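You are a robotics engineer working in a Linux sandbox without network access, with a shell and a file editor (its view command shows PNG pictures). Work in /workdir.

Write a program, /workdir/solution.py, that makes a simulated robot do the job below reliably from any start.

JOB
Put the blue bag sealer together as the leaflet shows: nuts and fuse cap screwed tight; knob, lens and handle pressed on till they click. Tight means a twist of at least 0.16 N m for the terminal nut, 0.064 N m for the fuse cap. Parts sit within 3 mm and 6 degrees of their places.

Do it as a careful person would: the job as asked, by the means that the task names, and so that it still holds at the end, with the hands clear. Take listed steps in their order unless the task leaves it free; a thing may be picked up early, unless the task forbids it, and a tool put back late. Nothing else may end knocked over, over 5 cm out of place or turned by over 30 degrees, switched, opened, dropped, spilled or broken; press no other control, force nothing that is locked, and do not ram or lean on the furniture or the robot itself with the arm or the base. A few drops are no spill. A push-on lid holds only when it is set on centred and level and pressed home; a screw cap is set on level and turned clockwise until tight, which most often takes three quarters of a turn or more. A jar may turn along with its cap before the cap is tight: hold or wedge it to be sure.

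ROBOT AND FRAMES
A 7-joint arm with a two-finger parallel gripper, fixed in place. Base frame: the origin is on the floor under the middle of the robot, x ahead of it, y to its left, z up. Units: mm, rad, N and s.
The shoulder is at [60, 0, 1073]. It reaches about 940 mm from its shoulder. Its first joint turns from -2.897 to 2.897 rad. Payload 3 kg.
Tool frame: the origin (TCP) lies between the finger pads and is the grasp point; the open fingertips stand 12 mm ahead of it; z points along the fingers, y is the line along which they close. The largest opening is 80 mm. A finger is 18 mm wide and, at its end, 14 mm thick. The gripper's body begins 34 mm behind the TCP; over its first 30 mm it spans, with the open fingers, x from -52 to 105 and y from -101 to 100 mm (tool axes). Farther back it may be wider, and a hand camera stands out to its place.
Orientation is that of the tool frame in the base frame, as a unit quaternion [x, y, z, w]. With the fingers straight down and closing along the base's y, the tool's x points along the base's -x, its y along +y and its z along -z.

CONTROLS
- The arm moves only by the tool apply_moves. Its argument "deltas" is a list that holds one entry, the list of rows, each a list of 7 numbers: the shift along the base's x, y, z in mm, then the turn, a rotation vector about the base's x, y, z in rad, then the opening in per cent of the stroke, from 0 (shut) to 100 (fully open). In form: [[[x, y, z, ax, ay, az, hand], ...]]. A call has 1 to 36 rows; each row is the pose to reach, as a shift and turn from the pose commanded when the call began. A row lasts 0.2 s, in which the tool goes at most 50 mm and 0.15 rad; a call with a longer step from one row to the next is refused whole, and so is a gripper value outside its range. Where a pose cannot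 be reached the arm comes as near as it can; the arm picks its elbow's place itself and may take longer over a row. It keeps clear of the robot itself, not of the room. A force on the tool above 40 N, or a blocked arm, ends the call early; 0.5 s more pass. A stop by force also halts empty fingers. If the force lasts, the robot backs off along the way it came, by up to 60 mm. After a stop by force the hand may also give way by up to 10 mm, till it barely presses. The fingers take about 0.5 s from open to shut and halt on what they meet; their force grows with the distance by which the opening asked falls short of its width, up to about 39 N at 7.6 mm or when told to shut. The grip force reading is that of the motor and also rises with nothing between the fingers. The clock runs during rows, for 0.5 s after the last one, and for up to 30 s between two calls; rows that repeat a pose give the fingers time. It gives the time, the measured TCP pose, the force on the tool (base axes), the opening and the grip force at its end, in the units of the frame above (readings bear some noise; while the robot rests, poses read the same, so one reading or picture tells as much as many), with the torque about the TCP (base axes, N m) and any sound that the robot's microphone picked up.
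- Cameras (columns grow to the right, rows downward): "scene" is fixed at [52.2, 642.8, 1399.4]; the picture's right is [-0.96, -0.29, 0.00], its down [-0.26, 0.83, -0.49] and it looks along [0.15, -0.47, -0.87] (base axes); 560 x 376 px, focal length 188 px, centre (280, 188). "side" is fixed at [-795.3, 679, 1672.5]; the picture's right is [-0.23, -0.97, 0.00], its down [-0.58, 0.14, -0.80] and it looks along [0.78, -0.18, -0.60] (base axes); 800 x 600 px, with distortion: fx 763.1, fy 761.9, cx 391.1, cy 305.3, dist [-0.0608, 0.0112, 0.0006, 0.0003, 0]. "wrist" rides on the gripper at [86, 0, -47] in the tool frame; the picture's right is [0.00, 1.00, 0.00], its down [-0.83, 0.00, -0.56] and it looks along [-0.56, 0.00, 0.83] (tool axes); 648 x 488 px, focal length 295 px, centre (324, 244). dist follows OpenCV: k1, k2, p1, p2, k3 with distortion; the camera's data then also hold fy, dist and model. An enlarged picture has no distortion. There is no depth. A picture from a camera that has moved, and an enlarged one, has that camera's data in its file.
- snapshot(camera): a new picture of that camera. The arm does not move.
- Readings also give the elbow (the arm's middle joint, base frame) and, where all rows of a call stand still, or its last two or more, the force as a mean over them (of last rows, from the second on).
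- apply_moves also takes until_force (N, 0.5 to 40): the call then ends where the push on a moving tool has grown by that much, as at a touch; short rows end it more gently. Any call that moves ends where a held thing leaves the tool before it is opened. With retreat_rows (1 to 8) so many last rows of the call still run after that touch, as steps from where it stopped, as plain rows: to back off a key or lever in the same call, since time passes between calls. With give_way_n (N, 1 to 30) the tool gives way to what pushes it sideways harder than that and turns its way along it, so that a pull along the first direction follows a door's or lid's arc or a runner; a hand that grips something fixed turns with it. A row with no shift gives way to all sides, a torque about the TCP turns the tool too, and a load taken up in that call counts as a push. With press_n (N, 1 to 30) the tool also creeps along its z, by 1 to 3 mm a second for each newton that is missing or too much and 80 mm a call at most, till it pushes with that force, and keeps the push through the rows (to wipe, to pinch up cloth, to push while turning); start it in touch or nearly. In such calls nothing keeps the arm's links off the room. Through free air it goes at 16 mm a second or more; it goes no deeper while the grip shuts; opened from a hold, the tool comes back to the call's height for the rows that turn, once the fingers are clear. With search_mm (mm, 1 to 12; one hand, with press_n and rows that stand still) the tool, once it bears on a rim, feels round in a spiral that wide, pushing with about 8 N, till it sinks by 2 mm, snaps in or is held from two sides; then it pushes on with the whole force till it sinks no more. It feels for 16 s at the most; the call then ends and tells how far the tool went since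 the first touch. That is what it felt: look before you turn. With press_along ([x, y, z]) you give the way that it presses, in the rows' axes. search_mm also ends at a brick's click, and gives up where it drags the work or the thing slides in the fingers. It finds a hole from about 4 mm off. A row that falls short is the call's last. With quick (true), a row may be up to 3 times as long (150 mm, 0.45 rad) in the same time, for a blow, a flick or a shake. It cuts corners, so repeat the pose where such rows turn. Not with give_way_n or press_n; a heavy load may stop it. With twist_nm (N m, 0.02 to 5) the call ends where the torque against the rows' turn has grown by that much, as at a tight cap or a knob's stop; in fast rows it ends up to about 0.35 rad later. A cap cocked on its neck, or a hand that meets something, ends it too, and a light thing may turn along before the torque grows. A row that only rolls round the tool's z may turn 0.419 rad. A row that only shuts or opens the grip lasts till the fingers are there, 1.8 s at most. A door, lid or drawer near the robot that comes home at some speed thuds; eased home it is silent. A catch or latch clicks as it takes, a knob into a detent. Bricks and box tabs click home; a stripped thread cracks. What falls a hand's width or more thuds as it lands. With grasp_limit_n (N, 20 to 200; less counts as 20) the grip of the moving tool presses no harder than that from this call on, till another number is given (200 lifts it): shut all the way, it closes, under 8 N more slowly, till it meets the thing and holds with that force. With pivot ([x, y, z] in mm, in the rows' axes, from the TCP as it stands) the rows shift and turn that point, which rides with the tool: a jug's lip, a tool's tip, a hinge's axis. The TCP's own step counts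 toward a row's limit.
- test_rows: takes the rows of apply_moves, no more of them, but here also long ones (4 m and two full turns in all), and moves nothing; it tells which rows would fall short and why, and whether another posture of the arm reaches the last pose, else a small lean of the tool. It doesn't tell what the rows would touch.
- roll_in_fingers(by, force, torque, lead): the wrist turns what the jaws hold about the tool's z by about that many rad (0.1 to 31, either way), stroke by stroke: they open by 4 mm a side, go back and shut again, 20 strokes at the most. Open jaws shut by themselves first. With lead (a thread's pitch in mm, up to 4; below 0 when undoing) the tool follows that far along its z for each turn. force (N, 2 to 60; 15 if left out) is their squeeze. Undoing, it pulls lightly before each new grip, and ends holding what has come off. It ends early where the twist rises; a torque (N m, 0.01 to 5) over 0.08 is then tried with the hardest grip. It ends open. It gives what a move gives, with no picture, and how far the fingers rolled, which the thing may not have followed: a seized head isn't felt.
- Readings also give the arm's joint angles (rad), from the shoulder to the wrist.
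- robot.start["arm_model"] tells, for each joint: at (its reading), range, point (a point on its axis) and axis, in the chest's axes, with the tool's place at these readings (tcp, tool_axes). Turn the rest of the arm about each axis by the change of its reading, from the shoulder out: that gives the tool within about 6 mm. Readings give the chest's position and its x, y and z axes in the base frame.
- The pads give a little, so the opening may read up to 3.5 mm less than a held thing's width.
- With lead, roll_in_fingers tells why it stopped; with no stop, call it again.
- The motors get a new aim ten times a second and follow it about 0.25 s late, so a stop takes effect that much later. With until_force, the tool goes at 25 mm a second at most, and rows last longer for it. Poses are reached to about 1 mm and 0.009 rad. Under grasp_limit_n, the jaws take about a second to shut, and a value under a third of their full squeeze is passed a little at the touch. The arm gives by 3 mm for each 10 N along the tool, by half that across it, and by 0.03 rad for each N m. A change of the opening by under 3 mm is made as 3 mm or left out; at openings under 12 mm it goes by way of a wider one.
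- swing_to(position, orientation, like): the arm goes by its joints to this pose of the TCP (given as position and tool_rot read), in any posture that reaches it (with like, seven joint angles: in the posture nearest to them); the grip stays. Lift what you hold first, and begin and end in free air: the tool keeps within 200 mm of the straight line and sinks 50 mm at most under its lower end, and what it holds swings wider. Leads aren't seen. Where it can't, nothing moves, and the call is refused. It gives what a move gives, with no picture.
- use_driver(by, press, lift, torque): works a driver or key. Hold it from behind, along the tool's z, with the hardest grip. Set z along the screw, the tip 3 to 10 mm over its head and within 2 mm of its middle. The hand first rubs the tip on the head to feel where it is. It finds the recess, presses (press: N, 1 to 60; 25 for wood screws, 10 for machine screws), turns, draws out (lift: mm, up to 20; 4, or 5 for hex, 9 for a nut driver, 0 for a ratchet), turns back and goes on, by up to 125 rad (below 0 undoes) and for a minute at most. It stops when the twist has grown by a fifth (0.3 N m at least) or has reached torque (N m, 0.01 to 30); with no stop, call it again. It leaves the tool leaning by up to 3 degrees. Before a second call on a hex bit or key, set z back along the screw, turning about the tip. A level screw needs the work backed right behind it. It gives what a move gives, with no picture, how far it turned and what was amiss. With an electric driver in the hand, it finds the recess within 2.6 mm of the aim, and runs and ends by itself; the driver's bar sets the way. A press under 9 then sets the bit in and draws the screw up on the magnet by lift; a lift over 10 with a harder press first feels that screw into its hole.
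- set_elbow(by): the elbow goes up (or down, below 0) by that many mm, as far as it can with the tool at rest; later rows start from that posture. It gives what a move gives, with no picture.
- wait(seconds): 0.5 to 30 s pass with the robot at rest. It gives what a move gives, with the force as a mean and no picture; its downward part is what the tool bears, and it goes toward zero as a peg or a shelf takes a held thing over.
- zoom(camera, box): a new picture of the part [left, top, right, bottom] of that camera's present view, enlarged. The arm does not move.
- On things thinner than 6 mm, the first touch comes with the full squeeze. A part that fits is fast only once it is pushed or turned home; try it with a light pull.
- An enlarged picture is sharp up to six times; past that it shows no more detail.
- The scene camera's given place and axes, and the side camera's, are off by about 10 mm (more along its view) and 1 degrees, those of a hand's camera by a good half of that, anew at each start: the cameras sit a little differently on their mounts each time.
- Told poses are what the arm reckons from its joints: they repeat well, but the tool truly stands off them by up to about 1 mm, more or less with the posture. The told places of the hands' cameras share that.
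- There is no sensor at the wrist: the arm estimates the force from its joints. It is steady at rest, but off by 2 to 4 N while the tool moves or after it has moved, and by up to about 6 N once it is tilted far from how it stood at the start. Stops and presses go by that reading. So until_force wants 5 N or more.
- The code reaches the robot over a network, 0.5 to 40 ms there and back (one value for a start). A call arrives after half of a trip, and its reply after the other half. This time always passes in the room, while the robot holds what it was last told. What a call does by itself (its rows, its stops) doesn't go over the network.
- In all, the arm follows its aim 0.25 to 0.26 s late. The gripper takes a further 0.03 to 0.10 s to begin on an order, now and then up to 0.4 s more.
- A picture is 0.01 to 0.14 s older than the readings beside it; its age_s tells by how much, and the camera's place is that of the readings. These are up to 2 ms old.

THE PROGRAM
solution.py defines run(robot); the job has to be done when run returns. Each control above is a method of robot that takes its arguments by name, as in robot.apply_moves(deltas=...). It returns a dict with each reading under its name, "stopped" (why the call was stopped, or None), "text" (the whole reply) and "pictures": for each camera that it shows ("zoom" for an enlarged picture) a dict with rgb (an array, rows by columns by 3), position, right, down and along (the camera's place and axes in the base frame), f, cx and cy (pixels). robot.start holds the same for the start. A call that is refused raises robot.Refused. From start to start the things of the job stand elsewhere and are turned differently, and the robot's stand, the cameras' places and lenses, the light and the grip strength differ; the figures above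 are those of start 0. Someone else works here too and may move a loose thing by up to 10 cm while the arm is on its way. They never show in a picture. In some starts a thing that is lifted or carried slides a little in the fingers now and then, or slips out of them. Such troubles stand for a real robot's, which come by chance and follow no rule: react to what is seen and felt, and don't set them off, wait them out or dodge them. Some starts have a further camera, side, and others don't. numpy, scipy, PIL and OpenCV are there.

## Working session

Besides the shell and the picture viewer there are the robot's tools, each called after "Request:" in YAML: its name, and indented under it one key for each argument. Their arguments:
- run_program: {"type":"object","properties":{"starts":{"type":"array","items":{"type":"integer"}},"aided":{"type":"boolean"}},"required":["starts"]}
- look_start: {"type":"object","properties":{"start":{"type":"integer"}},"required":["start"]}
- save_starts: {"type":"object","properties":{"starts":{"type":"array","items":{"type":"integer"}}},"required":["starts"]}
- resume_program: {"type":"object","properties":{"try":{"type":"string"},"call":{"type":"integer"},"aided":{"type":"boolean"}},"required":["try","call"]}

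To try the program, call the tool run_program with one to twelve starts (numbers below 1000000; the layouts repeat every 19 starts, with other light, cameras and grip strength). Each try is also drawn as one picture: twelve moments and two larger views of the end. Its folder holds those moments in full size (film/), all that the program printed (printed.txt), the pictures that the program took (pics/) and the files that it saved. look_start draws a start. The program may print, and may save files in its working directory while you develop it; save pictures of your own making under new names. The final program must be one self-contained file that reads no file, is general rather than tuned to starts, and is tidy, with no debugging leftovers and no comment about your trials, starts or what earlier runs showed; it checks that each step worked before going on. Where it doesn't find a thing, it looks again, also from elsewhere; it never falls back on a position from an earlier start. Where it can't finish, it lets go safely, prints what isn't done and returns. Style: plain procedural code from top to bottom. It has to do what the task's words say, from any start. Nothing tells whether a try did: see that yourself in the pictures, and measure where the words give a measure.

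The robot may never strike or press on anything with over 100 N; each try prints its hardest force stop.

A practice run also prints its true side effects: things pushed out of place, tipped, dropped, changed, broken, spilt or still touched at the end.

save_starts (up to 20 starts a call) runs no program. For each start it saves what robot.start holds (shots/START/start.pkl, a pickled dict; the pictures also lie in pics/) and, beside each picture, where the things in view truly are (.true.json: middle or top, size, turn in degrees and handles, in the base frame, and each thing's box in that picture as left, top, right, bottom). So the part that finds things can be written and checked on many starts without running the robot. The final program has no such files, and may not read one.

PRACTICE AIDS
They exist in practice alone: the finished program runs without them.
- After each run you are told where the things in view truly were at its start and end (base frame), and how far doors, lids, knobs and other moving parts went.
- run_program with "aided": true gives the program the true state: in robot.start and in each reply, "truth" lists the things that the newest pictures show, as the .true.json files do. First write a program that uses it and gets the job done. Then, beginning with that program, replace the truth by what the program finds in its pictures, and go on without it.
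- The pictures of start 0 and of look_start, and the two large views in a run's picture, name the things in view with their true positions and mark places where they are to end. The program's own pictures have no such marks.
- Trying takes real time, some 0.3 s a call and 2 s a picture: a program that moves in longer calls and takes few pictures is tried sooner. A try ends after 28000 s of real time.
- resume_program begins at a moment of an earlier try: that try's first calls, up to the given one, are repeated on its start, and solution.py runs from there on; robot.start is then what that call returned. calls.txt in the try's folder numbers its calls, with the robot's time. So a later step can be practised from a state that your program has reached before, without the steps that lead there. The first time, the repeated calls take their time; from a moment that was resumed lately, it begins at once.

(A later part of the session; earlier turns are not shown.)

View /tmp/m.png

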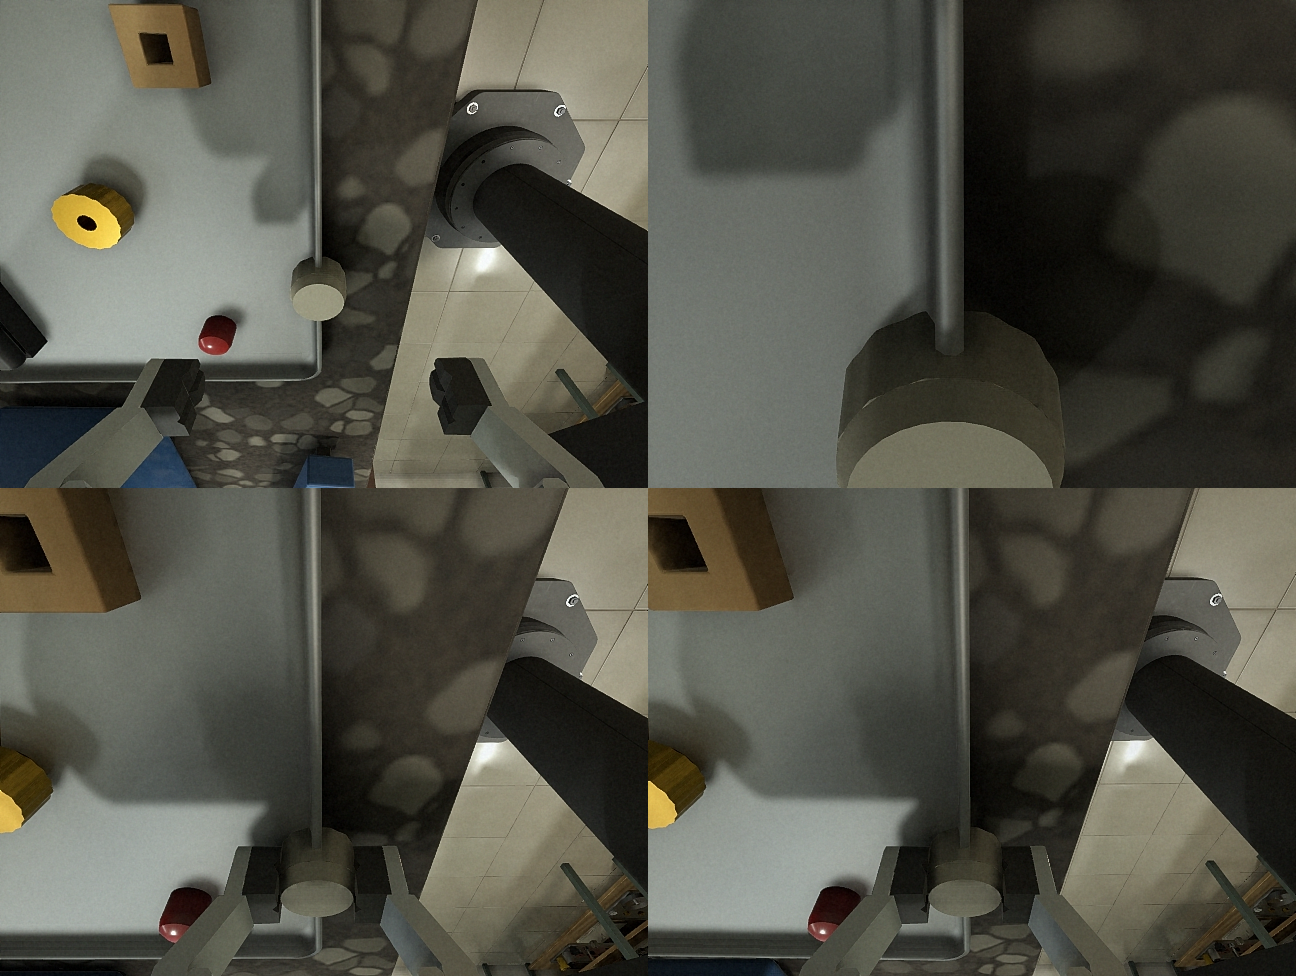

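```bash
cd /workdir && wc -l src/*.py && cat build.sh && cat src/80_main.py
```

```text
   50 src/10_geometry.py
  276 src/20_edges.py
  158 src/30_shapes.py
  109 src/32_calib.py
  134 src/34_finding.py
  139 src/36_hunting.py
  166 src/40_robot.py
   78 src/45_space.py
  195 src/50_survey.py
  176 src/55_grips.py
  184 src/60_fetch.py
  271 src/70_fitting.py
   55 src/80_main.py
 1991 total
#!/bin/bash
# usage: build.sh [dev files]  -> solution.py
cd /workdir; cat $(ls src/*.py | sort) "$@" > solution.py; python3 -m py_compile solution.py


# ---------------------------------------------------------------- the job

# The leaflet's steps: the part, its name in words, its seat in the case's frame and the hand's heading there.
STEPS = [
    ("bar", "insulating bar", (STRIP_X, STRIP_Y, DECK), ALONG),
    ("element", "heating element", (STRIP_X, STRIP_Y, DECK + 8), ALONG),
    ("nut", "terminal nut by the hinge", (STUD_X[0], STRIP_Y, DECK + 9), ACROSS),
    ("nut", "terminal nut at the free end", (STUD_X[1], STRIP_Y, DECK + 9), ACROSS),
    ("cover", "strip cover", (STRIP_X, STRIP_Y, DECK + 1), ALONG),
    ("rail", "back clamp rail", (STRIP_X, RAIL_Y[0] + 0.5, DECK), ALONG),
    ("rail", "front clamp rail", (STRIP_X, RAIL_Y[1] - 0.5, DECK), ALONG),
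    ("fuse", "fuse", (FUSE_X, CONTROL_Y, DECK), ACROSS),
    ("cap", "fuse cap", (FUSE_X, CONTROL_Y, DECK + 8.5), ACROSS),
    ("knob", "timer knob", (TIMER_X, CONTROL_Y, DECK + 2), ACROSS),
    ("lens", "lamp lens", (LAMP_X, CONTROL_Y, DECK + 1.5), ACROSS),
    ("arm", "pressure arm", (0, STRIP_Y, HINGE_Z - 25), ALONG),
    ("pin", "hinge pin", (HINGE_X, STRIP_Y - 30.2, HINGE_Z), ACROSS),
    ("handle", "handle", (TAB_X, STRIP_Y, HINGE_Z + 10), ALONG),
]


def new_job(robot):
    job = {"robot": robot, "reading": robot.start, "opening": 100.0, "case": None, "held": None,
           "clicked": False, "bumps": [], "backdrop": np.zeros((0, 3))}
    job["mount"] = job["told_mount"] = inverse(tool_pose(job)) @ told_camera(robot.start["pictures"]["wrist"])
    job["parts"] = [{"name": name, "label": label, "seat": pose(seat), "heading": heading}
                    for name, label, seat, heading in STEPS]
    job["things"] = [{"name": name} for name in ("tray", "rack", "stand")] + job["parts"]
    for thing in job["things"]:
        thing.update(pose=None, last=None, done=False, missed=[])
    return job


def clear_away(job):
    """Puts back what is still held and lifts the hand clear."""
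    if job["held"] is not None:
        give_up_hold(job, next(part for part in job["parts"] if not part["done"]))
    if job["case"] is not None:
        move(job, at_height(job, tool_pose(job), TRAVEL_HEIGHT + 60))


def run(robot):
    job = new_job(robot)
    try:
        survey(job)
        for part in job["parts"]:
            fit_part(job, part)
        centre_arm(job)
    except (Trouble, robot.Refused) as trouble:
        print(f"Stopped: {trouble}.")
    clear_away(job)
    missing = [part["label"] for part in job["parts"] if not part["done"]]
    print("Not fitted: " + ", ".join(missing) + "." if missing else "The sealer is put together.")
```

```bash
cd /workdir && cat src/70_fitting.py
```

```text
# ---------------------------------------------------------------- fitting a part

FORWARD = np.array([0.0, -1.0, 0.0])
ALONG, ACROSS = np.pi, np.pi / 2

# The side that each part comes from, its distance from its seat where it is lined up, and how near it has to come
# to where the hand stops to have found its way in.
APPROACHES = {
    "bar": (UP, 24, 3), "element": (UP, 17, 2.5), "nut": (UP, 14, 8.5), "cover": (UP, 13, 3),
    "rail": (UP, 16, 2), "fuse": (UP, 22, 4.5), "cap": (UP, 29, 5.5), "knob": (UP, 15, 6.5),
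    "lens": (UP, 14, 6.5), "arm": (UP, 45, 12), "pin": (FORWARD, 61, 2), "handle": (UP, 14, 4.5),
}

# How low over a part's seat the fingertips can go; the part settles the rest of the way when it is let go.
FLOORS = {"bar": 0.8, "element": 1.0, "cover": 0.0, "rail": 12.2, "fuse": 18.6}

# The arm hides the case below it, so the case is looked at from beside the arm's seat.
ARM_LOOKOUT = np.array([0.0, -70.0, 0.0])

# Threads: their pitch and the twist that they are turned to, a little over the one asked for.
THREADS = {"nut": (1.0, 0.19), "cap": (1.5, 0.085)}
CLICKING = ("knob", "lens", "handle")


def stop_distance(part, held):
    """How far from its seat the held part is where the hand stops."""
    tips = apply(inverse(held), grid_of((-8, 8), [0], [FINGERTIP]))
    return max(-0.5, FLOORS.get(part["name"], -np.inf) - tips[:, 2].min())


def hand_for(job, part, offset):
    """The hand's pose that has the held part at the offset from its seat (in the case's axes)."""
    return shifted(seat_for(job, part, job["held"]), job["case"][:3, :3] @ offset) @ inverse(job["held"])


def off_seat(job, part, T):
    """How far a pose of the part is from its seat, in the case's axes."""
    return apply(inverse(job["case"] @ part["seat"]), T[:3, 3])


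def see_arm(job, view, screens):
    """Corrects the pose of the fitted arm, which can swing a little on its pin."""
    arm, hinge = named(job, "arm"), job["case"] @ pose((HINGE_X, STRIP_Y, HINGE_Z))
    swings = np.outer(np.linspace(-0.02, 0.02, 11), UP)
    swung = scan(SHAPES["arm"], job["case"] @ arm["seat"], [view], (1, 1, 0), 1.0, swings, screens, hinge)
    arm["pose"], _ = fit_near_or_far(SHAPES["arm"], arm["pose"], swung, view, (0.3, 1, 0.3, 0.001, 0.001, 0.007), screens)


def see_work(job, part):
    """Looks at the held part and at the case; returns whether the case shows."""
    view = take_view(job)
    see_held(job, part, view)
    in_hand = [(SHAPES[part["name"]], view["tool"] @ job["held"])]
    case = see_case(job, view, in_hand)
    if part["name"] == "handle" and case:
        see_arm(job, view, in_hand)
    return case


def seat_shift(job, part):
    """How far the tab for the handle stands off its place, since the arm has some play on its pin."""
    if part["name"] != "handle":
        return np.zeros(3)
    return off_seat(job, part, named(job, "arm")["pose"] @ pose((TAB_X, 0, 0))) * (1, 1, 0)


def gap_between(name, first, second):
    """The greatest distance between like points of a part in two poses."""
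    return np.linalg.norm(apply(first, BODIES[name]) - apply(second, BODIES[name]), axis=1).max()


def line_up(job, part, offset):
    """Brings the held part, by sight, to the offset from its seat. Returns whether it is still held."""
    for _ in range(4):
        move(job, hand_for(job, part, offset + seat_shift(job, part)), pace=10, until_force=2 * TOUCH)
        if not holding(job):
            return False
        if part["name"] == "arm":
            see_held(job, part, take_view(job))
        else:
            see_work(job, part)
        wanted = hand_for(job, part, offset + seat_shift(job, part))
        if gap_between(part["name"], tool_pose(job) @ job["held"], wanted @ job["held"]) < (0.7 if part["name"] in LONG else 1.0):
            break
    return holding(job)


def carry(job, part):
    """Carries the lifted part to above its seat. Returns whether it is still held."""
    side, hover, _ = APPROACHES[part["name"]]
    for _ in range(3):
        if not transport(job, part, hand_for(job, part, side * hover + ARM_LOOKOUT * (part["name"] == "arm"))):
            return False
        if see_work(job, part) or not holding(job):
            return holding(job)
        look_for_case(job)
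    raise Trouble("the sealer's case does not show clearly")


def weave_arm_in(job, part):
    """Lowers the arm's hinge end into the bracket while swaying it from side to side, since the fit is close."""
    heights = np.arange(43, 32, -0.5)
    sways = 2.0 * np.sin(np.arange(len(heights)) * np.pi / 3)
    follow(job, [hand_for(job, part, (0, sway, height)) for sway, height in zip(sways, heights)], until_force=2 * TOUCH)


def set_on(job, part):
    """Lines the held part up and feels it into its place. Returns whether it went in."""
    side, hover, inside = APPROACHES[part["name"]]
    across = np.array([(1, 0, 0), np.cross(side, (1, 0, 0))])
    for dither in np.array([(0, 0), (0, 0), (0, 0.8), (0, -0.8), (0.8, 0), (-0.8, 0)]) @ across:
        if not line_up(job, part, side * hover + dither):
            return False
        if part["name"] == "arm":
            weave_arm_in(job, part)
        stop = stop_distance(part, job["held"])
        feel_way(job, hand_for(job, part, side * stop + dither + seat_shift(job, part)), 2.5)
        see_held(job, part, take_view(job))
        if not holding(job) or off_seat(job, part, tool_pose(job) @ job["held"]) @ side < stop + inside:
            return holding(job)
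    move(job, hand_for(job, part, side * hover), pace=10)
    return False


def see_at_seat(job, part):
    """Looks for the part on or just over its seat. Returns how far it is from sitting right, in mm."""
    view, shape = take_view(job), SHAPES[part["name"]]
    if not see_case(job, view, [(shape, job["case"] @ part["seat"])]):
        return None
    seat, screens = job["case"] @ part["seat"], screens_for(job, part)
    tilts = grid_of([0], np.linspace(-0.12, 0.12, 13), np.linspace(-0.05, 0.05, 5) if part["name"] in LONG else [0])
    perched = scan(shape, raised(seat, 8), [view], (6, 6, 10), 1.5, tilts, screens)
    freedom = (2, 2, 2, 0.01, 0.02, 0.02 * bool(PERIODS[part["name"]]))
    T, share = fit_near_or_far(shape, seat, perched, view, freedom, screens)
    if share * min(1.0, colour_share(part["name"], T, [view]) / 0.2) < (0.3 if FACES[part["name"]][0] == "black" else 0.45):
        lose(part, seat[:3, 3])
        return np.inf
    part["pose"] = T
    return gap_between(part["name"], T, seat)


def wring(job, part):
    """Gives the part two last strokes with a hard grip, which end with the fingers slipping on it."""
    start = hand_pose(tool_pose(job)[:3, 3], yaw_of(job["case"]) + np.pi / 2 + 0.9)
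    for _ in range(2):
        move(job, start)
        set_opening(job, 0, grasp_limit_n=38)
        stay(job, 3)
        move(job, start @ pose(turn=(0, 0, 1.5)), turn_pace=0.1)
        set_opening(job, GRIPS[part["name"]][0] + ROOM, grasp_limit_n=200)


def screw_tight(job, part):
    """Turns the part down its thread. Returns whether it is down and has stood the twist twice."""
    pitch, twist = THREADS[part["name"]]
    wrung = False
    for _ in range(7):
        rolled = command(job, "roll_in_fingers", by=3.0 if wrung else 5 * np.pi, force=20, torque=twist, lead=pitch)
        job["opening"] = 100 * rolled["width"] / STROKE
        move(job, hand_pose(tool_pose(job)[:3, 3], yaw_of(job["case"]) + np.pi / 2 + 0.3))
        if see_at_seat(job, part) is None or part["pose"] is None or not on_its_post(job, part):
            return False
        height = max(0.0, off_seat(job, part, part["pose"])[2])
        place = apply(job["case"] @ part["seat"], np.add(GRIPS[part["name"]][1], height * UP))
        move(job, hand_pose(place, heading_of(tool_pose(job))), pace=3, until_force=TOUCH)
        if height < 1.2 and (rolled["stopped"] or wrung):
            wring(job, part)
            if wrung:
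                return True
            wrung = True
    return False


def push_till_click(job, forces):
    """Pushes down with each of the forces in turn until a click has been heard."""
    for force in forces:
        if job["clicked"]:
            return
        start = tool_pose(job)
        bottom = raised(start, -3 - 0.3 * force)
        if not follow(job, path_between(start, bottom, 0.6, 0.1) + [bottom] + path_between(bottom, start, 4, 0.1),
                      until_force=force):
            move(job, start, pace=3)


def press_home(job, part):
    """Presses the part on, first in the fingers and then with their tips. Returns whether it clicked."""
    top = apply(tool_pose(job) @ job["held"], (0, 0, FACES[part["name"]][1]))
    push_till_click(job, (18, 28))
    if not job["clicked"]:
        let_go(job)
        set_opening(job, 0)
        feel_way(job, hand_pose(top + (FINGERTIP - 3) * UP, heading_of(tool_pose(job))), 3)
        push_till_click(job, (25, 34))
    return job["clicked"]


def inspect(job, part):
    """Looks down at the part's seat with open fingers; returns whether the part sits there."""
    for _ in range(2):
        heading, height = (ACROSS, 90) if part["name"] in LONG else (part["heading"], 50)
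        place = apply(job["case"] @ part["seat"], GRIPS[part["name"]][1]) + height * UP
        travel(job, hand_pose(place, yaw_of(job["case"]) + heading))
        gap = see_at_seat(job, part)
        if gap is not None:
            return gap < (3.5 if part["name"] == "arm" else 2.6)
        look_for_case(job)
    raise Trouble("the sealer's case does not show clearly")


def centre_arm(job):
    """Shuts the fingers round the handle, over its place, since the arm's free end may have swung aside on its pin."""
    handle = named(job, "handle")
    for _ in range(3):
        if close_in(job, job["case"] @ handle["seat"] @ hand_pose(GRIPS["handle"][1], ALONG), STROKE - ROOM):
            set_opening(job, 0)
        let_go(job)
        view = take_view(job)
        see_case(job, view)
        see_arm(job, view, [(SHAPES["handle"], handle["pose"])])
        if abs(seat_shift(job, handle)[1]) < 1.8:
            return
    raise Trouble("the pressure arm does not stay over the strip")


def smooth_cover(job):
    """Strokes the strip cover toward the back rail with the fingertips, to make room for the front rail."""
    top = job["case"] @ hand_pose((STRIP_X, STRIP_Y + 1, DECK + 10 + FINGERTIP), ACROSS)
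    job["opening"] = 0.0
    travel(job, raised(top, 25))
    feel_way(job, raised(top, -0.5), 2.5)
    move(job, shifted(tool_pose(job), job["case"][:3, :3] @ (0, 3, -0.5)), pace=1)
    let_go(job)


def on_its_post(job, part):
    """Whether a part that is screwed or pressed on stands where only that is left to do."""
    x, y, z = off_seat(job, part, part["pose"]) - seat_shift(job, part)
    return part["name"] in (*THREADS, *CLICKING) and np.hypot(x, y) < 3 and z < APPROACHES[part["name"]][2] + 0.5


def fit_part(job, part):
    """Fetches the part and fits it, trying again when it is lost or does not sit right."""
    name, job["bumps"] = part["name"], []
    for _ in range(10):
        if part["pose"] is None:
            look_for(job, part)
        if not grip_part(job, part):
            continue
        fast, job["clicked"] = name not in (*THREADS, *CLICKING), False
        if on_its_post(job, part) or lift(job, part) and part["direct"] and carry(job, part) and set_on(job, part):
            if not fast and tool_pose(job)[2, 2] < -0.998:
                fast = screw_tight(job, part) if name in THREADS else press_home(job, part)
            let_go(job)
        else:
            give_up_hold(job, part)
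            if np.hypot(*off_seat(job, part, pose(part["last"]))[:2]) > 30:
                continue
        if fast and name in CLICKING:
            part.update(done=True, pose=job["case"] @ part["seat"])
            return
        seated = inspect(job, part)
        if not seated and name == "rail" and part["pose"] is not None and part["seat"][1, 3] < STRIP_Y:
            smooth_cover(job)
            seated = inspect(job, part)
        if seated and fast:
            part["done"] = True
            return
    raise Trouble(f"the {part['label']} does not sit right")
```

```bash
cd /workdir && cat src/60_fetch.py src/55_grips.py
```

```text
# ---------------------------------------------------------------- fetching a part and setting it down

def screens_for(job, part):
    """The shapes that may hide some of the part."""
    stand = named(job, "stand")["pose"]
    screens = [(SHAPES["case"], job["case"])] + fitted_shapes(job)
    return screens + ([(SHAPES["stand"], stand)] if part["name"] == "fuse" and stand is not None else [])


def lose(part, place):
    """Notes that the part has to be looked for, round that place first."""
    part["pose"], part["last"] = None, place


def look_closely(job, part, views):
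    """Takes one more view of a loose part and corrects its pose; returns whether it is still there."""
    views.append(take_view(job))
    screens = screens_for(job, part)
    T, sure = max((pin_down(part["name"], part["pose"], views, span, screens=screens) for span in ((0, 0, 0), (6, 6, 2))),
                  key=lambda found: found[1])
    _, still = pin_down(part["name"], T, views[-1:], (0, 0, 0), 0.0, screens)
    if min(sure, still) < 0.8 * SURE:
        part["missed"].append(part["pose"][:3, 3])
        lose(part, part["pose"][:3, 3])
        return False
    part["pose"] = T
    return True


def look_from_above(job, part, hand, height, views):
    """Looks at the part with the open hand upright, that far over its pose; returns whether the part is there."""
    above = hand_pose(hand[:3, 3] + height * UP, heading_of(hand))
    above = above if within_reach(above) else raised(hand, height)
    job["opening"] = 100.0
    travel(job, clear_height(job, above, STROKE, obstacles(job, None)))
    return look_closely(job, part, views)


def feel_way(job, target, pace):
    """Goes to the target until the hand touches something; returns how far short of it the hand stays."""
    for _ in range(2):
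        move(job, target, pace=pace, until_force=TOUCH)
        short = np.linalg.norm(tool_pose(job)[:3, 3] - target[:3, 3])
        if short < 1.5:
            break
    return short


def let_go(job):
    set_opening(job, job["reading"]["width"] + 8)
    back = backed(tool_pose(job), 22)
    move(job, back, raised(back, 23), pace=10)
    set_opening(job, STROKE)
    job["held"] = None


def holding(job):
    return job["held"] is not None and job["reading"]["width"] > job["width"] - 2.5


def close_in(job, hand, opening):
    """Brings the fingers round a part; returns whether nothing was in their way."""
    job["opening"] = 100 * opening / STROKE
    near = clear_height(job, backed(hand, 28), opening, obstacles(job, None), MARGIN / 2)
    if near[2, 2] > -0.95:
        travel(job, near)
    else:
        move(job, near, pace=8)
    return feel_way(job, hand, 5) < 3.5


def shove(job, part):
    """Pushes a part out of a tight place, if there is a way; returns whether there is."""
    way = choose_shove(job, part)
    if way is None:
        return False
    hand, shift = way
    if close_in(job, hand, 0):
        move(job, shifted(hand, shift * (1 + 4 / np.linalg.norm(shift))), pace=3, until_force=TOUCH)
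        part["pose"] = shifted(part["pose"], (tool_pose(job) - hand)[:3, 3] * (1, 1, 0) - 4 * unit(shift))
        move(job, shifted(tool_pose(job), -3 * unit(shift)))
    move(job, backed(tool_pose(job), 40), pace=10)
    return True


def grip_part(job, part):
    """Looks at the part on the way down and takes hold of it. Returns whether it is in the fingers."""
    views = []
    if not look_from_above(job, part, part["pose"] @ choose_grip(job, part)["hand"], 135, views):
        return False
    grip = choose_grip(job, part)
    if not look_from_above(job, part, part["pose"] @ grip["hand"], 45, views):
        return False
    if not grip["clear"] and part["name"] not in LONG and shove(job, part):
        return False
    hand, width, opening = part["pose"] @ grip["hand"], grip["width"], min(STROKE, grip["width"] + ROOM)
    part.update(home=part["home"] if "home" in part else part["pose"], direct=grip["direct"], swing=grip["swing"])
    if close_in(job, hand, opening):
        shut = set_opening(job, 0, grasp_limit_n=200)
        if width - 4.5 < shut < grip["widest"]:
            job["held"], job["width"] = grip["held"], min(shut, width)
            job["held"][[0, 2], 3] += (inverse(tool_pose(job)) @ hand)[[0, 2], 3]
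            return True
    if job["reading"]["width"] > width:
        job["bumps"].append(apply(tool_pose(job), grid_of((-6, 6), (-opening / 2 - 7, opening / 2 + 7), [FINGERTIP])))
    job["opening"] = 100 * opening / STROKE
    let_go(job)
    return False


def see_held(job, part, view):
    """Corrects where the part sits in the fingers, in which it may have slid; returns whether it shows there."""
    name, start, screens = part["name"], view["tool"] @ job["held"], screens_for(job, part)
    closing = np.abs(job["held"][1, :3]) > 0.7
    freedom = np.r_[np.where(closing, 0.3, 1.0), np.where(closing, 0.02, 0.004) * telling_turns(name)]
    if not PERIODS[name]:
        freedom = np.array([1, 1, 0.5, 0.005, 0.005, 0])
    tilts = np.outer(np.linspace(-0.24, 0.24, 17), (0, 1, 0))
    slid = scan(SHAPES[name], start, [view], (3 * (name in LONG), 0, 9), 1.0, tilts, screens, view["tool"])
    T, share = fit_near_or_far(SHAPES[name], start, slid, view, freedom, screens, 0.8)
    if share > 0.35:
        job["held"] = inverse(view["tool"]) @ T
    return share > 0.25 and holding(job)


def tray_share(job, view):
    """How much of the knob tray's outline shows in its place."""
    return fit(SHAPES["tray"], named(job, "tray")["pose"], [view], (2, 2, 0.3, 0.001, 0.001, 0.01))[1]


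def lift(job, part):
    """Lifts the gripped part clear; returns whether it has come along.
    Where it lay at the knob tray's rim, it is set back at once if the tray comes up with it."""
    start, tray = tool_pose(job), named(job, "tray")["pose"]
    rim = BODIES["tray"][BODIES["tray"][:, 2] > RIM - 1]
    at_rim = tray is not None and len(around(apply(tray, rim), start[:3, 3], job["width"] / 2 + 6))
    before = tray_share(job, take_view(job)) if at_rim else 0.0
    move(job, clear_with_load(job, part, start, obstacles(job, part)), pace=6)
    view = take_view(job)
    if before > 0.5 and tray_share(job, view) < 0.6 * before:
        feel_way(job, start, 3)
        let_go(job)
        raise Trouble(f"the {part['label']} is stuck to the tray")
    return see_held(job, part, view)


def free_spot(job, part, points):
    """A pose from which an upright hand can take the part up: where it first lay, or on the counter before the case."""
    name, body = part["name"], BODIES[part["name"]]
    _, pinch, width, _ = min(pinches(name), key=lambda place: place[0])
    spots = [(crowding(job, part["home"] @ pinch, width, points), part["home"])]
    for x, y in grid_of(np.arange(-300, 301, 20), (-157, -130, -100)):
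        T = job["counter"] @ pose((x, y, -body[:, 2].min()))
        nearby = around(points, T[:3, 3], 260)
        if not (np.abs(apply(inverse(T), nearby) - MIDDLES[name])[:, :2] < np.ptp(body, axis=0)[:2] / 2 + MARGIN).all(axis=1).any():
            spots.append((crowding(job, T @ pinch, width, nearby) + 6 + 0.01 * abs(x), T))
    return min(spots, key=lambda spot: spot[0])[1]


def set_down(job, part):
    """Sets the held part down, as nearly the right way up as the hand can turn it.
    Returns the pose that it then has, or None if it is yet to tip over."""
    name, points = part["name"], obstacles(job, part)
    spot, attitude = free_spot(job, part, points), best_attitude(name, job["held"], slant_of(name, part["pose"][2, :3]))[1]
    choices = []
    for turn in np.arange(0, 6.2, np.pi if name in LONG else np.pi / 8):
        hand = level_pose((0, 0, 0), yaw_of(spot) - yaw_of(attitude @ job["held"]) + turn) @ attitude
        place = apply(spot, MIDDLES[name]) - apply(hand @ job["held"], MIDDLES[name])
        place[2] = apply(spot, BODIES[name])[:, 2].min() - apply(hand @ job["held"], BODIES[name])[:, 2].min()
        hand = clear_height(job, shifted(hand, place), job["width"] + ROOM, points, 1.0)
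        cost = hand[2, 3] + 2 * abs(wrist_angle(hand) - wrist_angle(tool_pose(job))) + 500 * (not within_reach(hand))
        choices.append((cost, hand, spot @ pose(MIDDLES[name], turn * UP) @ pose(-MIDDLES[name])))
    _, hand, resting = min(choices, key=lambda choice: choice[0])
    there = transport(job, part, hand) and feel_way(job, hand, 3) < 10
    return resting if there and holding(job) and slant_of(name, (hand @ job["held"])[2, :3]) < 0.3 else None


def give_up_hold(job, part):
    """Sets the part down if it is still in the fingers, and lets go."""
    part["pose"] = set_down(job, part) if holding(job) else None
    part["last"] = apply(tool_pose(job) @ job["held"], MIDDLES[part["name"]])
    let_go(job)


# ---------------------------------------------------------------- choosing a grip

# How each part is gripped: its width there, the TCP's place in its frame, how far the fingertips then reach down
# its sides, and the places along it between which the grip may shift.
GRIPS = {
    "bar": (22, (30, 0, 14), 6, (-90, 90)), "element": (6, (30, 0, 8.3), 4.7, (-90, 90)),
    "cover": (28.4, (30, 0, 10), 11.7, (-80, 80)), "rail": (13, (30, 0, 16), 5, (-70, 70)),
    "arm": (36, (20, 0, 31), 15, (10, 30)), "nut": (23, (0, 0, 15.5), 9.5, None), "fuse": (6.2, (0, 0, 32), 12, None),
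    "cap": (23.3, (0, 0, 22), 14, None), "knob": (25, (0, 0, 15), 12, None), "lens": (17, (0, 0, 15), 10, None),
    "pin": (16, (0, -3, 3), 9, None), "handle": (46, (0, 0, 17), 11, None),
}
ROOM, CLASH = 10.0, 60.0
PIVOT = pose((0, 0, 7))
LEANS, PITCHES = (0, -0.08, -0.16, -0.24, 0.12, 0.24), (-0.53, -0.3, 0, 0.3, 0.6, 0.9)
ROLLS = {roll: pose(turn=(roll, 0, 0)) for roll in (0, -0.12, 0.12, -0.22, 0.22, -0.32, 0.32)}
ATTITUDES = np.array([hand_pose((0, 0, 0), 0, pitch) @ pose(turn=(roll, 0, 0))
                      for pitch, roll in grid_of(np.arange(-16, 25), np.arange(-28, 29)) * 0.05])
HEADROOM = np.array([-lowest_point(attitude, 30) for attitude in ATTITUDES])


def slant_of(name, up):
    """How far a part is from lying as it does in the sealer, given the vertical in its own frame."""
    if name == "pin":
        return np.arcsin(np.clip(np.abs(up[..., 1]), 0, 1))
    return np.arccos(np.clip(np.abs(up[..., 2]) if name in REVERSIBLE else up[..., 2], -1, 1))


def symmetries(name):
    """The motions after which a part is the same."""
    turns = [level_pose((0, 0, 0), turn) for turn in np.arange(0, 6.2, PERIODS[name] or np.pi / 12)]
    return turns + [flipped(name, T) for T in turns if name in REVERSIBLE]


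def pinches(name):
    """The places to pinch a part: a cost, the hand's pose in the part's frame, the width and the fingertips' reach."""
    width, place, overlap, span = GRIPS[name]
    if span:
        return [(0.05 * abs(along - place[0]) + cost, hand_pose((along, 0, place[2]), heading), width, overlap)
                for along in np.arange(span[0], span[1] + 1, 10)
                for cost, heading in ((0, np.pi), (20, 0))[:1 + (name == "arm")]]
    if name == "pin":
        return [(0, hand_pose(place, np.pi / 2), width, overlap), (8, hand_pose(place, -np.pi / 2), width, overlap)]
    if name == "handle":
        return [(0, hand_pose(place, 0), width, overlap), (5, hand_pose(place, np.pi / 2), 72, overlap)]
    return [(0.4 * lower, hand_pose(place - lower * UP, 0), width, overlap + lower)
            for lower in ((0, 5, 10) if name == "fuse" else (0,))]


def side_pinches(name):
    """Further places to pinch a part that has to be tipped over."""
    width, _, overlap, span = GRIPS[name]
    if name == "pin":
        return [(0, pose(turn=(-np.pi / 2, 0, 0)) @ hand_pose((0, 0, 62), heading), 6, 10) for heading in (1.57, -1.57)]
    if not span or name == "element":
        return []
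    low, high = 15 * (name == "arm"), FACES[name][1]
    sides = [(np.pi / 2, width, high - low), (-np.pi / 2, width, high - low), (np.pi, high - low, width)]
    return [(0.05 * abs(along), pose((along, 0, (low + high) / 2), (turn, 0, 0))
             @ hand_pose((0, 0, depth / 2 + FINGERTIP - min(overlap, 8)), heading), across, min(overlap, 8))
            for along in np.arange(-span[1], span[1] + 1, 20) for turn, depth, across in sides for heading in (0, np.pi)]


def pinch_variants(name, overlap, leans):
    """Ways to lean and shift the hand on a pinch: a cost, the lean, the change of pose and how deep the pads bite."""
    contact, variants = np.outer(np.arange(FINGERTIP - overlap, 20), UP), []
    lifts = np.arange(0, 5 if name == "arm" else 11, 1 if name in ("fuse", "lens") else 2)
    for lean, lift, aside in grid_of(leans, lifts, (0,) if PERIODS[name] else (0, -3, 3)):
        change = PIVOT @ pose(turn=(0, lean, 0)) @ inverse(PIVOT) @ pose((aside, 0, -lift))
        x, _, z = apply(inverse(change), contact).T
        variants.append((1.5 * lift + 0.8 * abs(aside), lean, change, np.minimum(9 - np.abs(x), FINGERTIP - z).max()))
    return [variant for variant in variants if variant[3] > 1.4]


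def grip_choices(job, part, places, most_lean, most_roll, price):
    """The ways to grip the part, the cheapest first: a cost, the hand's pose in the part's frame, the part's pose in the
    hand once the fingers have shut and squared it, its width and the hand's roll. Price tells the cost of the latter pose."""
    name, usual, choices = part["name"], yaw_of(job["case"]) + np.pi / 2 + 0.4, []
    for cost, pinch, width, overlap in places:
        for same in symmetries(name):
            hand = part["pose"] @ same @ pinch
            plumb = np.arctan2(-hand[2, 0], -hand[2, 2])
            leans = [lean for lean in np.r_[LEANS, wrap(plumb + np.array(PITCHES))]
                     if abs(lean) <= most_lean and -0.6 < wrap(lean - plumb) < 1 and abs(hand[2, 1]) < 0.6]
            for extra, lean, change, bite in pinch_variants(name, overlap, leans):
                held = inverse(pinch @ change)
                extra += cost + price(held) + 1.5 * abs(wrap(heading_of(hand) - usual)) + 4 * abs(wrap(lean - plumb))
                choices += [(extra + 35 * abs(roll) + 4 * max(0, 4 - bite + abs(roll) * width / 2),
                             same @ pinch @ change @ rolled, held, width, roll) for roll, rolled in ROLLS.items()
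                            if not roll or abs(roll) <= most_roll and abs(lean) < 0.3 and bite - abs(roll) * width / 2 > 2]
    return sorted(choices, key=lambda choice: choice[0])


def best_attitude(name, held, slant):
    """The cost of letting a part go so that it comes to lie better than at that slant, and the hand's attitude for it."""
    tipping = np.arctan2(*np.ptp(BODIES[name][:, 1:], axis=0))
    limit = (tipping if slant < np.pi - tipping else np.pi - tipping) - 0.15
    ups = ATTITUDES[:, 2, :3] @ held[:3, :3]
    slants = slant_of(name, ups)
    costs = 25 * slants + 200 * (slants > limit) + HEADROOM + 300 * np.abs(ups[:, 0]) * (name in LONG)
    return costs.min(), ATTITUDES[costs.argmin()]


def seat_for(job, part, held):
    """The part's seat, turned in the way that suits the hand best among those that fit."""
    seat = job["case"] @ part["seat"]
    period = PERIODS[part["name"]]
    turn = wrap(yaw_of(job["case"]) + part["heading"] + part["swing"] - heading_of(seat @ inverse(held)))
    return seat @ pose(turn=(0, 0, period * np.round(turn / period) if period else turn))


def crowding(job, hand, width, points):
    """The cost of the hand coming close to things; it is high where it would touch them."""
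    opening = min(STROKE, width + ROOM)
    if not within_reach(hand) or lowest_point(hand, opening) < job["case"][2, 3] + 0.3:
        return np.inf
    gap = clearance(hand, opening, points, width - 4)
    return 2 * max(0.0, 3 - gap) + CLASH * (gap < 0.3)


def crowding_at_seat(job, part, held, width, points):
    """The cost of the hand coming close to things at the seat, and the swing from its usual heading that helps most."""
    costs = []
    for swing in np.arange(-4, 5) * np.pi / 6 if held[2, 2] > -0.9 and not PERIODS[part["name"]] else [0.0]:
        hand = raised(seat_for(job, dict(part, swing=swing), held) @ inverse(held), stop_distance(part, held) + 0.5)
        depth = np.clip(-0.2 - clearance(hand, width + 6, points, width - 4), 0, 4) if within_reach(hand) else np.inf
        costs.append((20 * depth + abs(swing), swing))
    return min(costs)


def choose_grip(job, part):
    """The best way to grip the part: the hand's pose in the part's frame ("hand"), the part's pose in the hand ("held"),
    its width, the most that the fingers may read on it ("widest"), whether the hand stays clear of other things,
    whether the part can go straight to its seat or has to be set down first, and the swing at the seat."""
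    name, points, best = part["name"], obstacles(job, part), {"cost": np.inf}
    here, there = (around(points, T[:3, 3], 215 if name in LONG else 170) for T in (part["pose"], job["case"] @ part["seat"]))
    slant, free_lean = slant_of(name, part["pose"][2, :3]), 0.3 if name in (*LONG, "pin") else np.pi
    limits = {"arm": (0.1, 0.0), "fuse": (1.25, 0.12)}.get(name, (min(free_lean, 0.5), 0.12))
    plans = [(True, pinches(name), *limits, lambda held: 22 * np.arccos(-held[2, 2])),
             (False, pinches(name) + side_pinches(name), free_lean, 1, lambda held: 20 + best_attitude(name, held, slant)[0])]
    for direct, *plan in plans:
        for cost, hand, held, width, roll in grip_choices(job, part, *plan) if best["cost"] > 35 else []:
            if cost > best["cost"]:
                break
            crowd = crowding(job, part["pose"] @ hand, width, here)
            extra, swing = crowding_at_seat(job, part, held, width, there) if direct and cost + crowd < best["cost"] else (0, 0.0)
            if cost + crowd + extra < best["cost"]:
                best = {"cost": cost + crowd + extra, "hand": hand, "held": held, "width": width, "clear": crowd < CLASH,
                        "widest": width + 0.6 + 0.5 * width * abs(roll), "direct": direct, "swing": swing}
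    if "hand" not in best:
        raise Trouble(f"the {part['label']} is out of reach")
    return best


def choose_shove(job, part):
    """The best way to push a part with the shut fingers to where they can get round it:
    the hand's pose to begin with and the part's shift. None if there is no such way."""
    name, middle = part["name"], apply(part["pose"], MIDDLES[part["name"]])
    body, points = apply(part["pose"], BODIES[name]), around(obstacles(job, part), middle, 220)
    floor, choices = body[:, 2].min(), []
    for heading in yaw_of(job["case"]) + np.arange(0, 6.2, np.pi / 24):
        frame = level_pose((*middle[:2], floor), heading)
        own, (x, y, z) = apply(inverse(frame), body), apply(inverse(frame), points).T
        in_the_way = (x > 0) & (np.abs(y) < own[:, 1].max() - 1.5) & (z > 2) & (z < own[:, 2].max())
        shift = frame[:3, 0] * min(45.0, x[in_the_way].min(initial=99.0) - own[:, 0].max() - 15)
        if shift @ frame[:3, 0] < 15 or apply(inverse(job["counter"]), middle + shift)[1] < -175:
            continue
        after = min(crowding(job, hand_pose(middle + shift + FINGERTIP * UP, turn) @ pose((aside, 0, 0)), GRIPS[name][0], points)
                    for turn, aside in grid_of(heading + np.arange(0, 6.2, np.pi / 4), (-3, 3)))
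        for aside, turn, pitch in grid_of((0, -8, 8), (0, np.pi), (0, -0.15, 0.15, -0.3, 0.3)) if after < CLASH else []:
            hand = frame @ hand_pose((own[:, 0].min() - 13, aside, FINGERTIP + 3), turn, pitch)
            gap = min(clearance(shifted(hand, share * shift), 0, points) for share in (0, 0.5, 1))
            if gap > 0.5 and within_reach(hand):
                choices.append((after - 2 * min(gap, 3) + 0.2 * abs(aside) + 5 * abs(pitch) + abs(wrist_angle(hand)), hand, shift))
    return min(choices, key=lambda choice: choice[0])[1:] if choices else None
```

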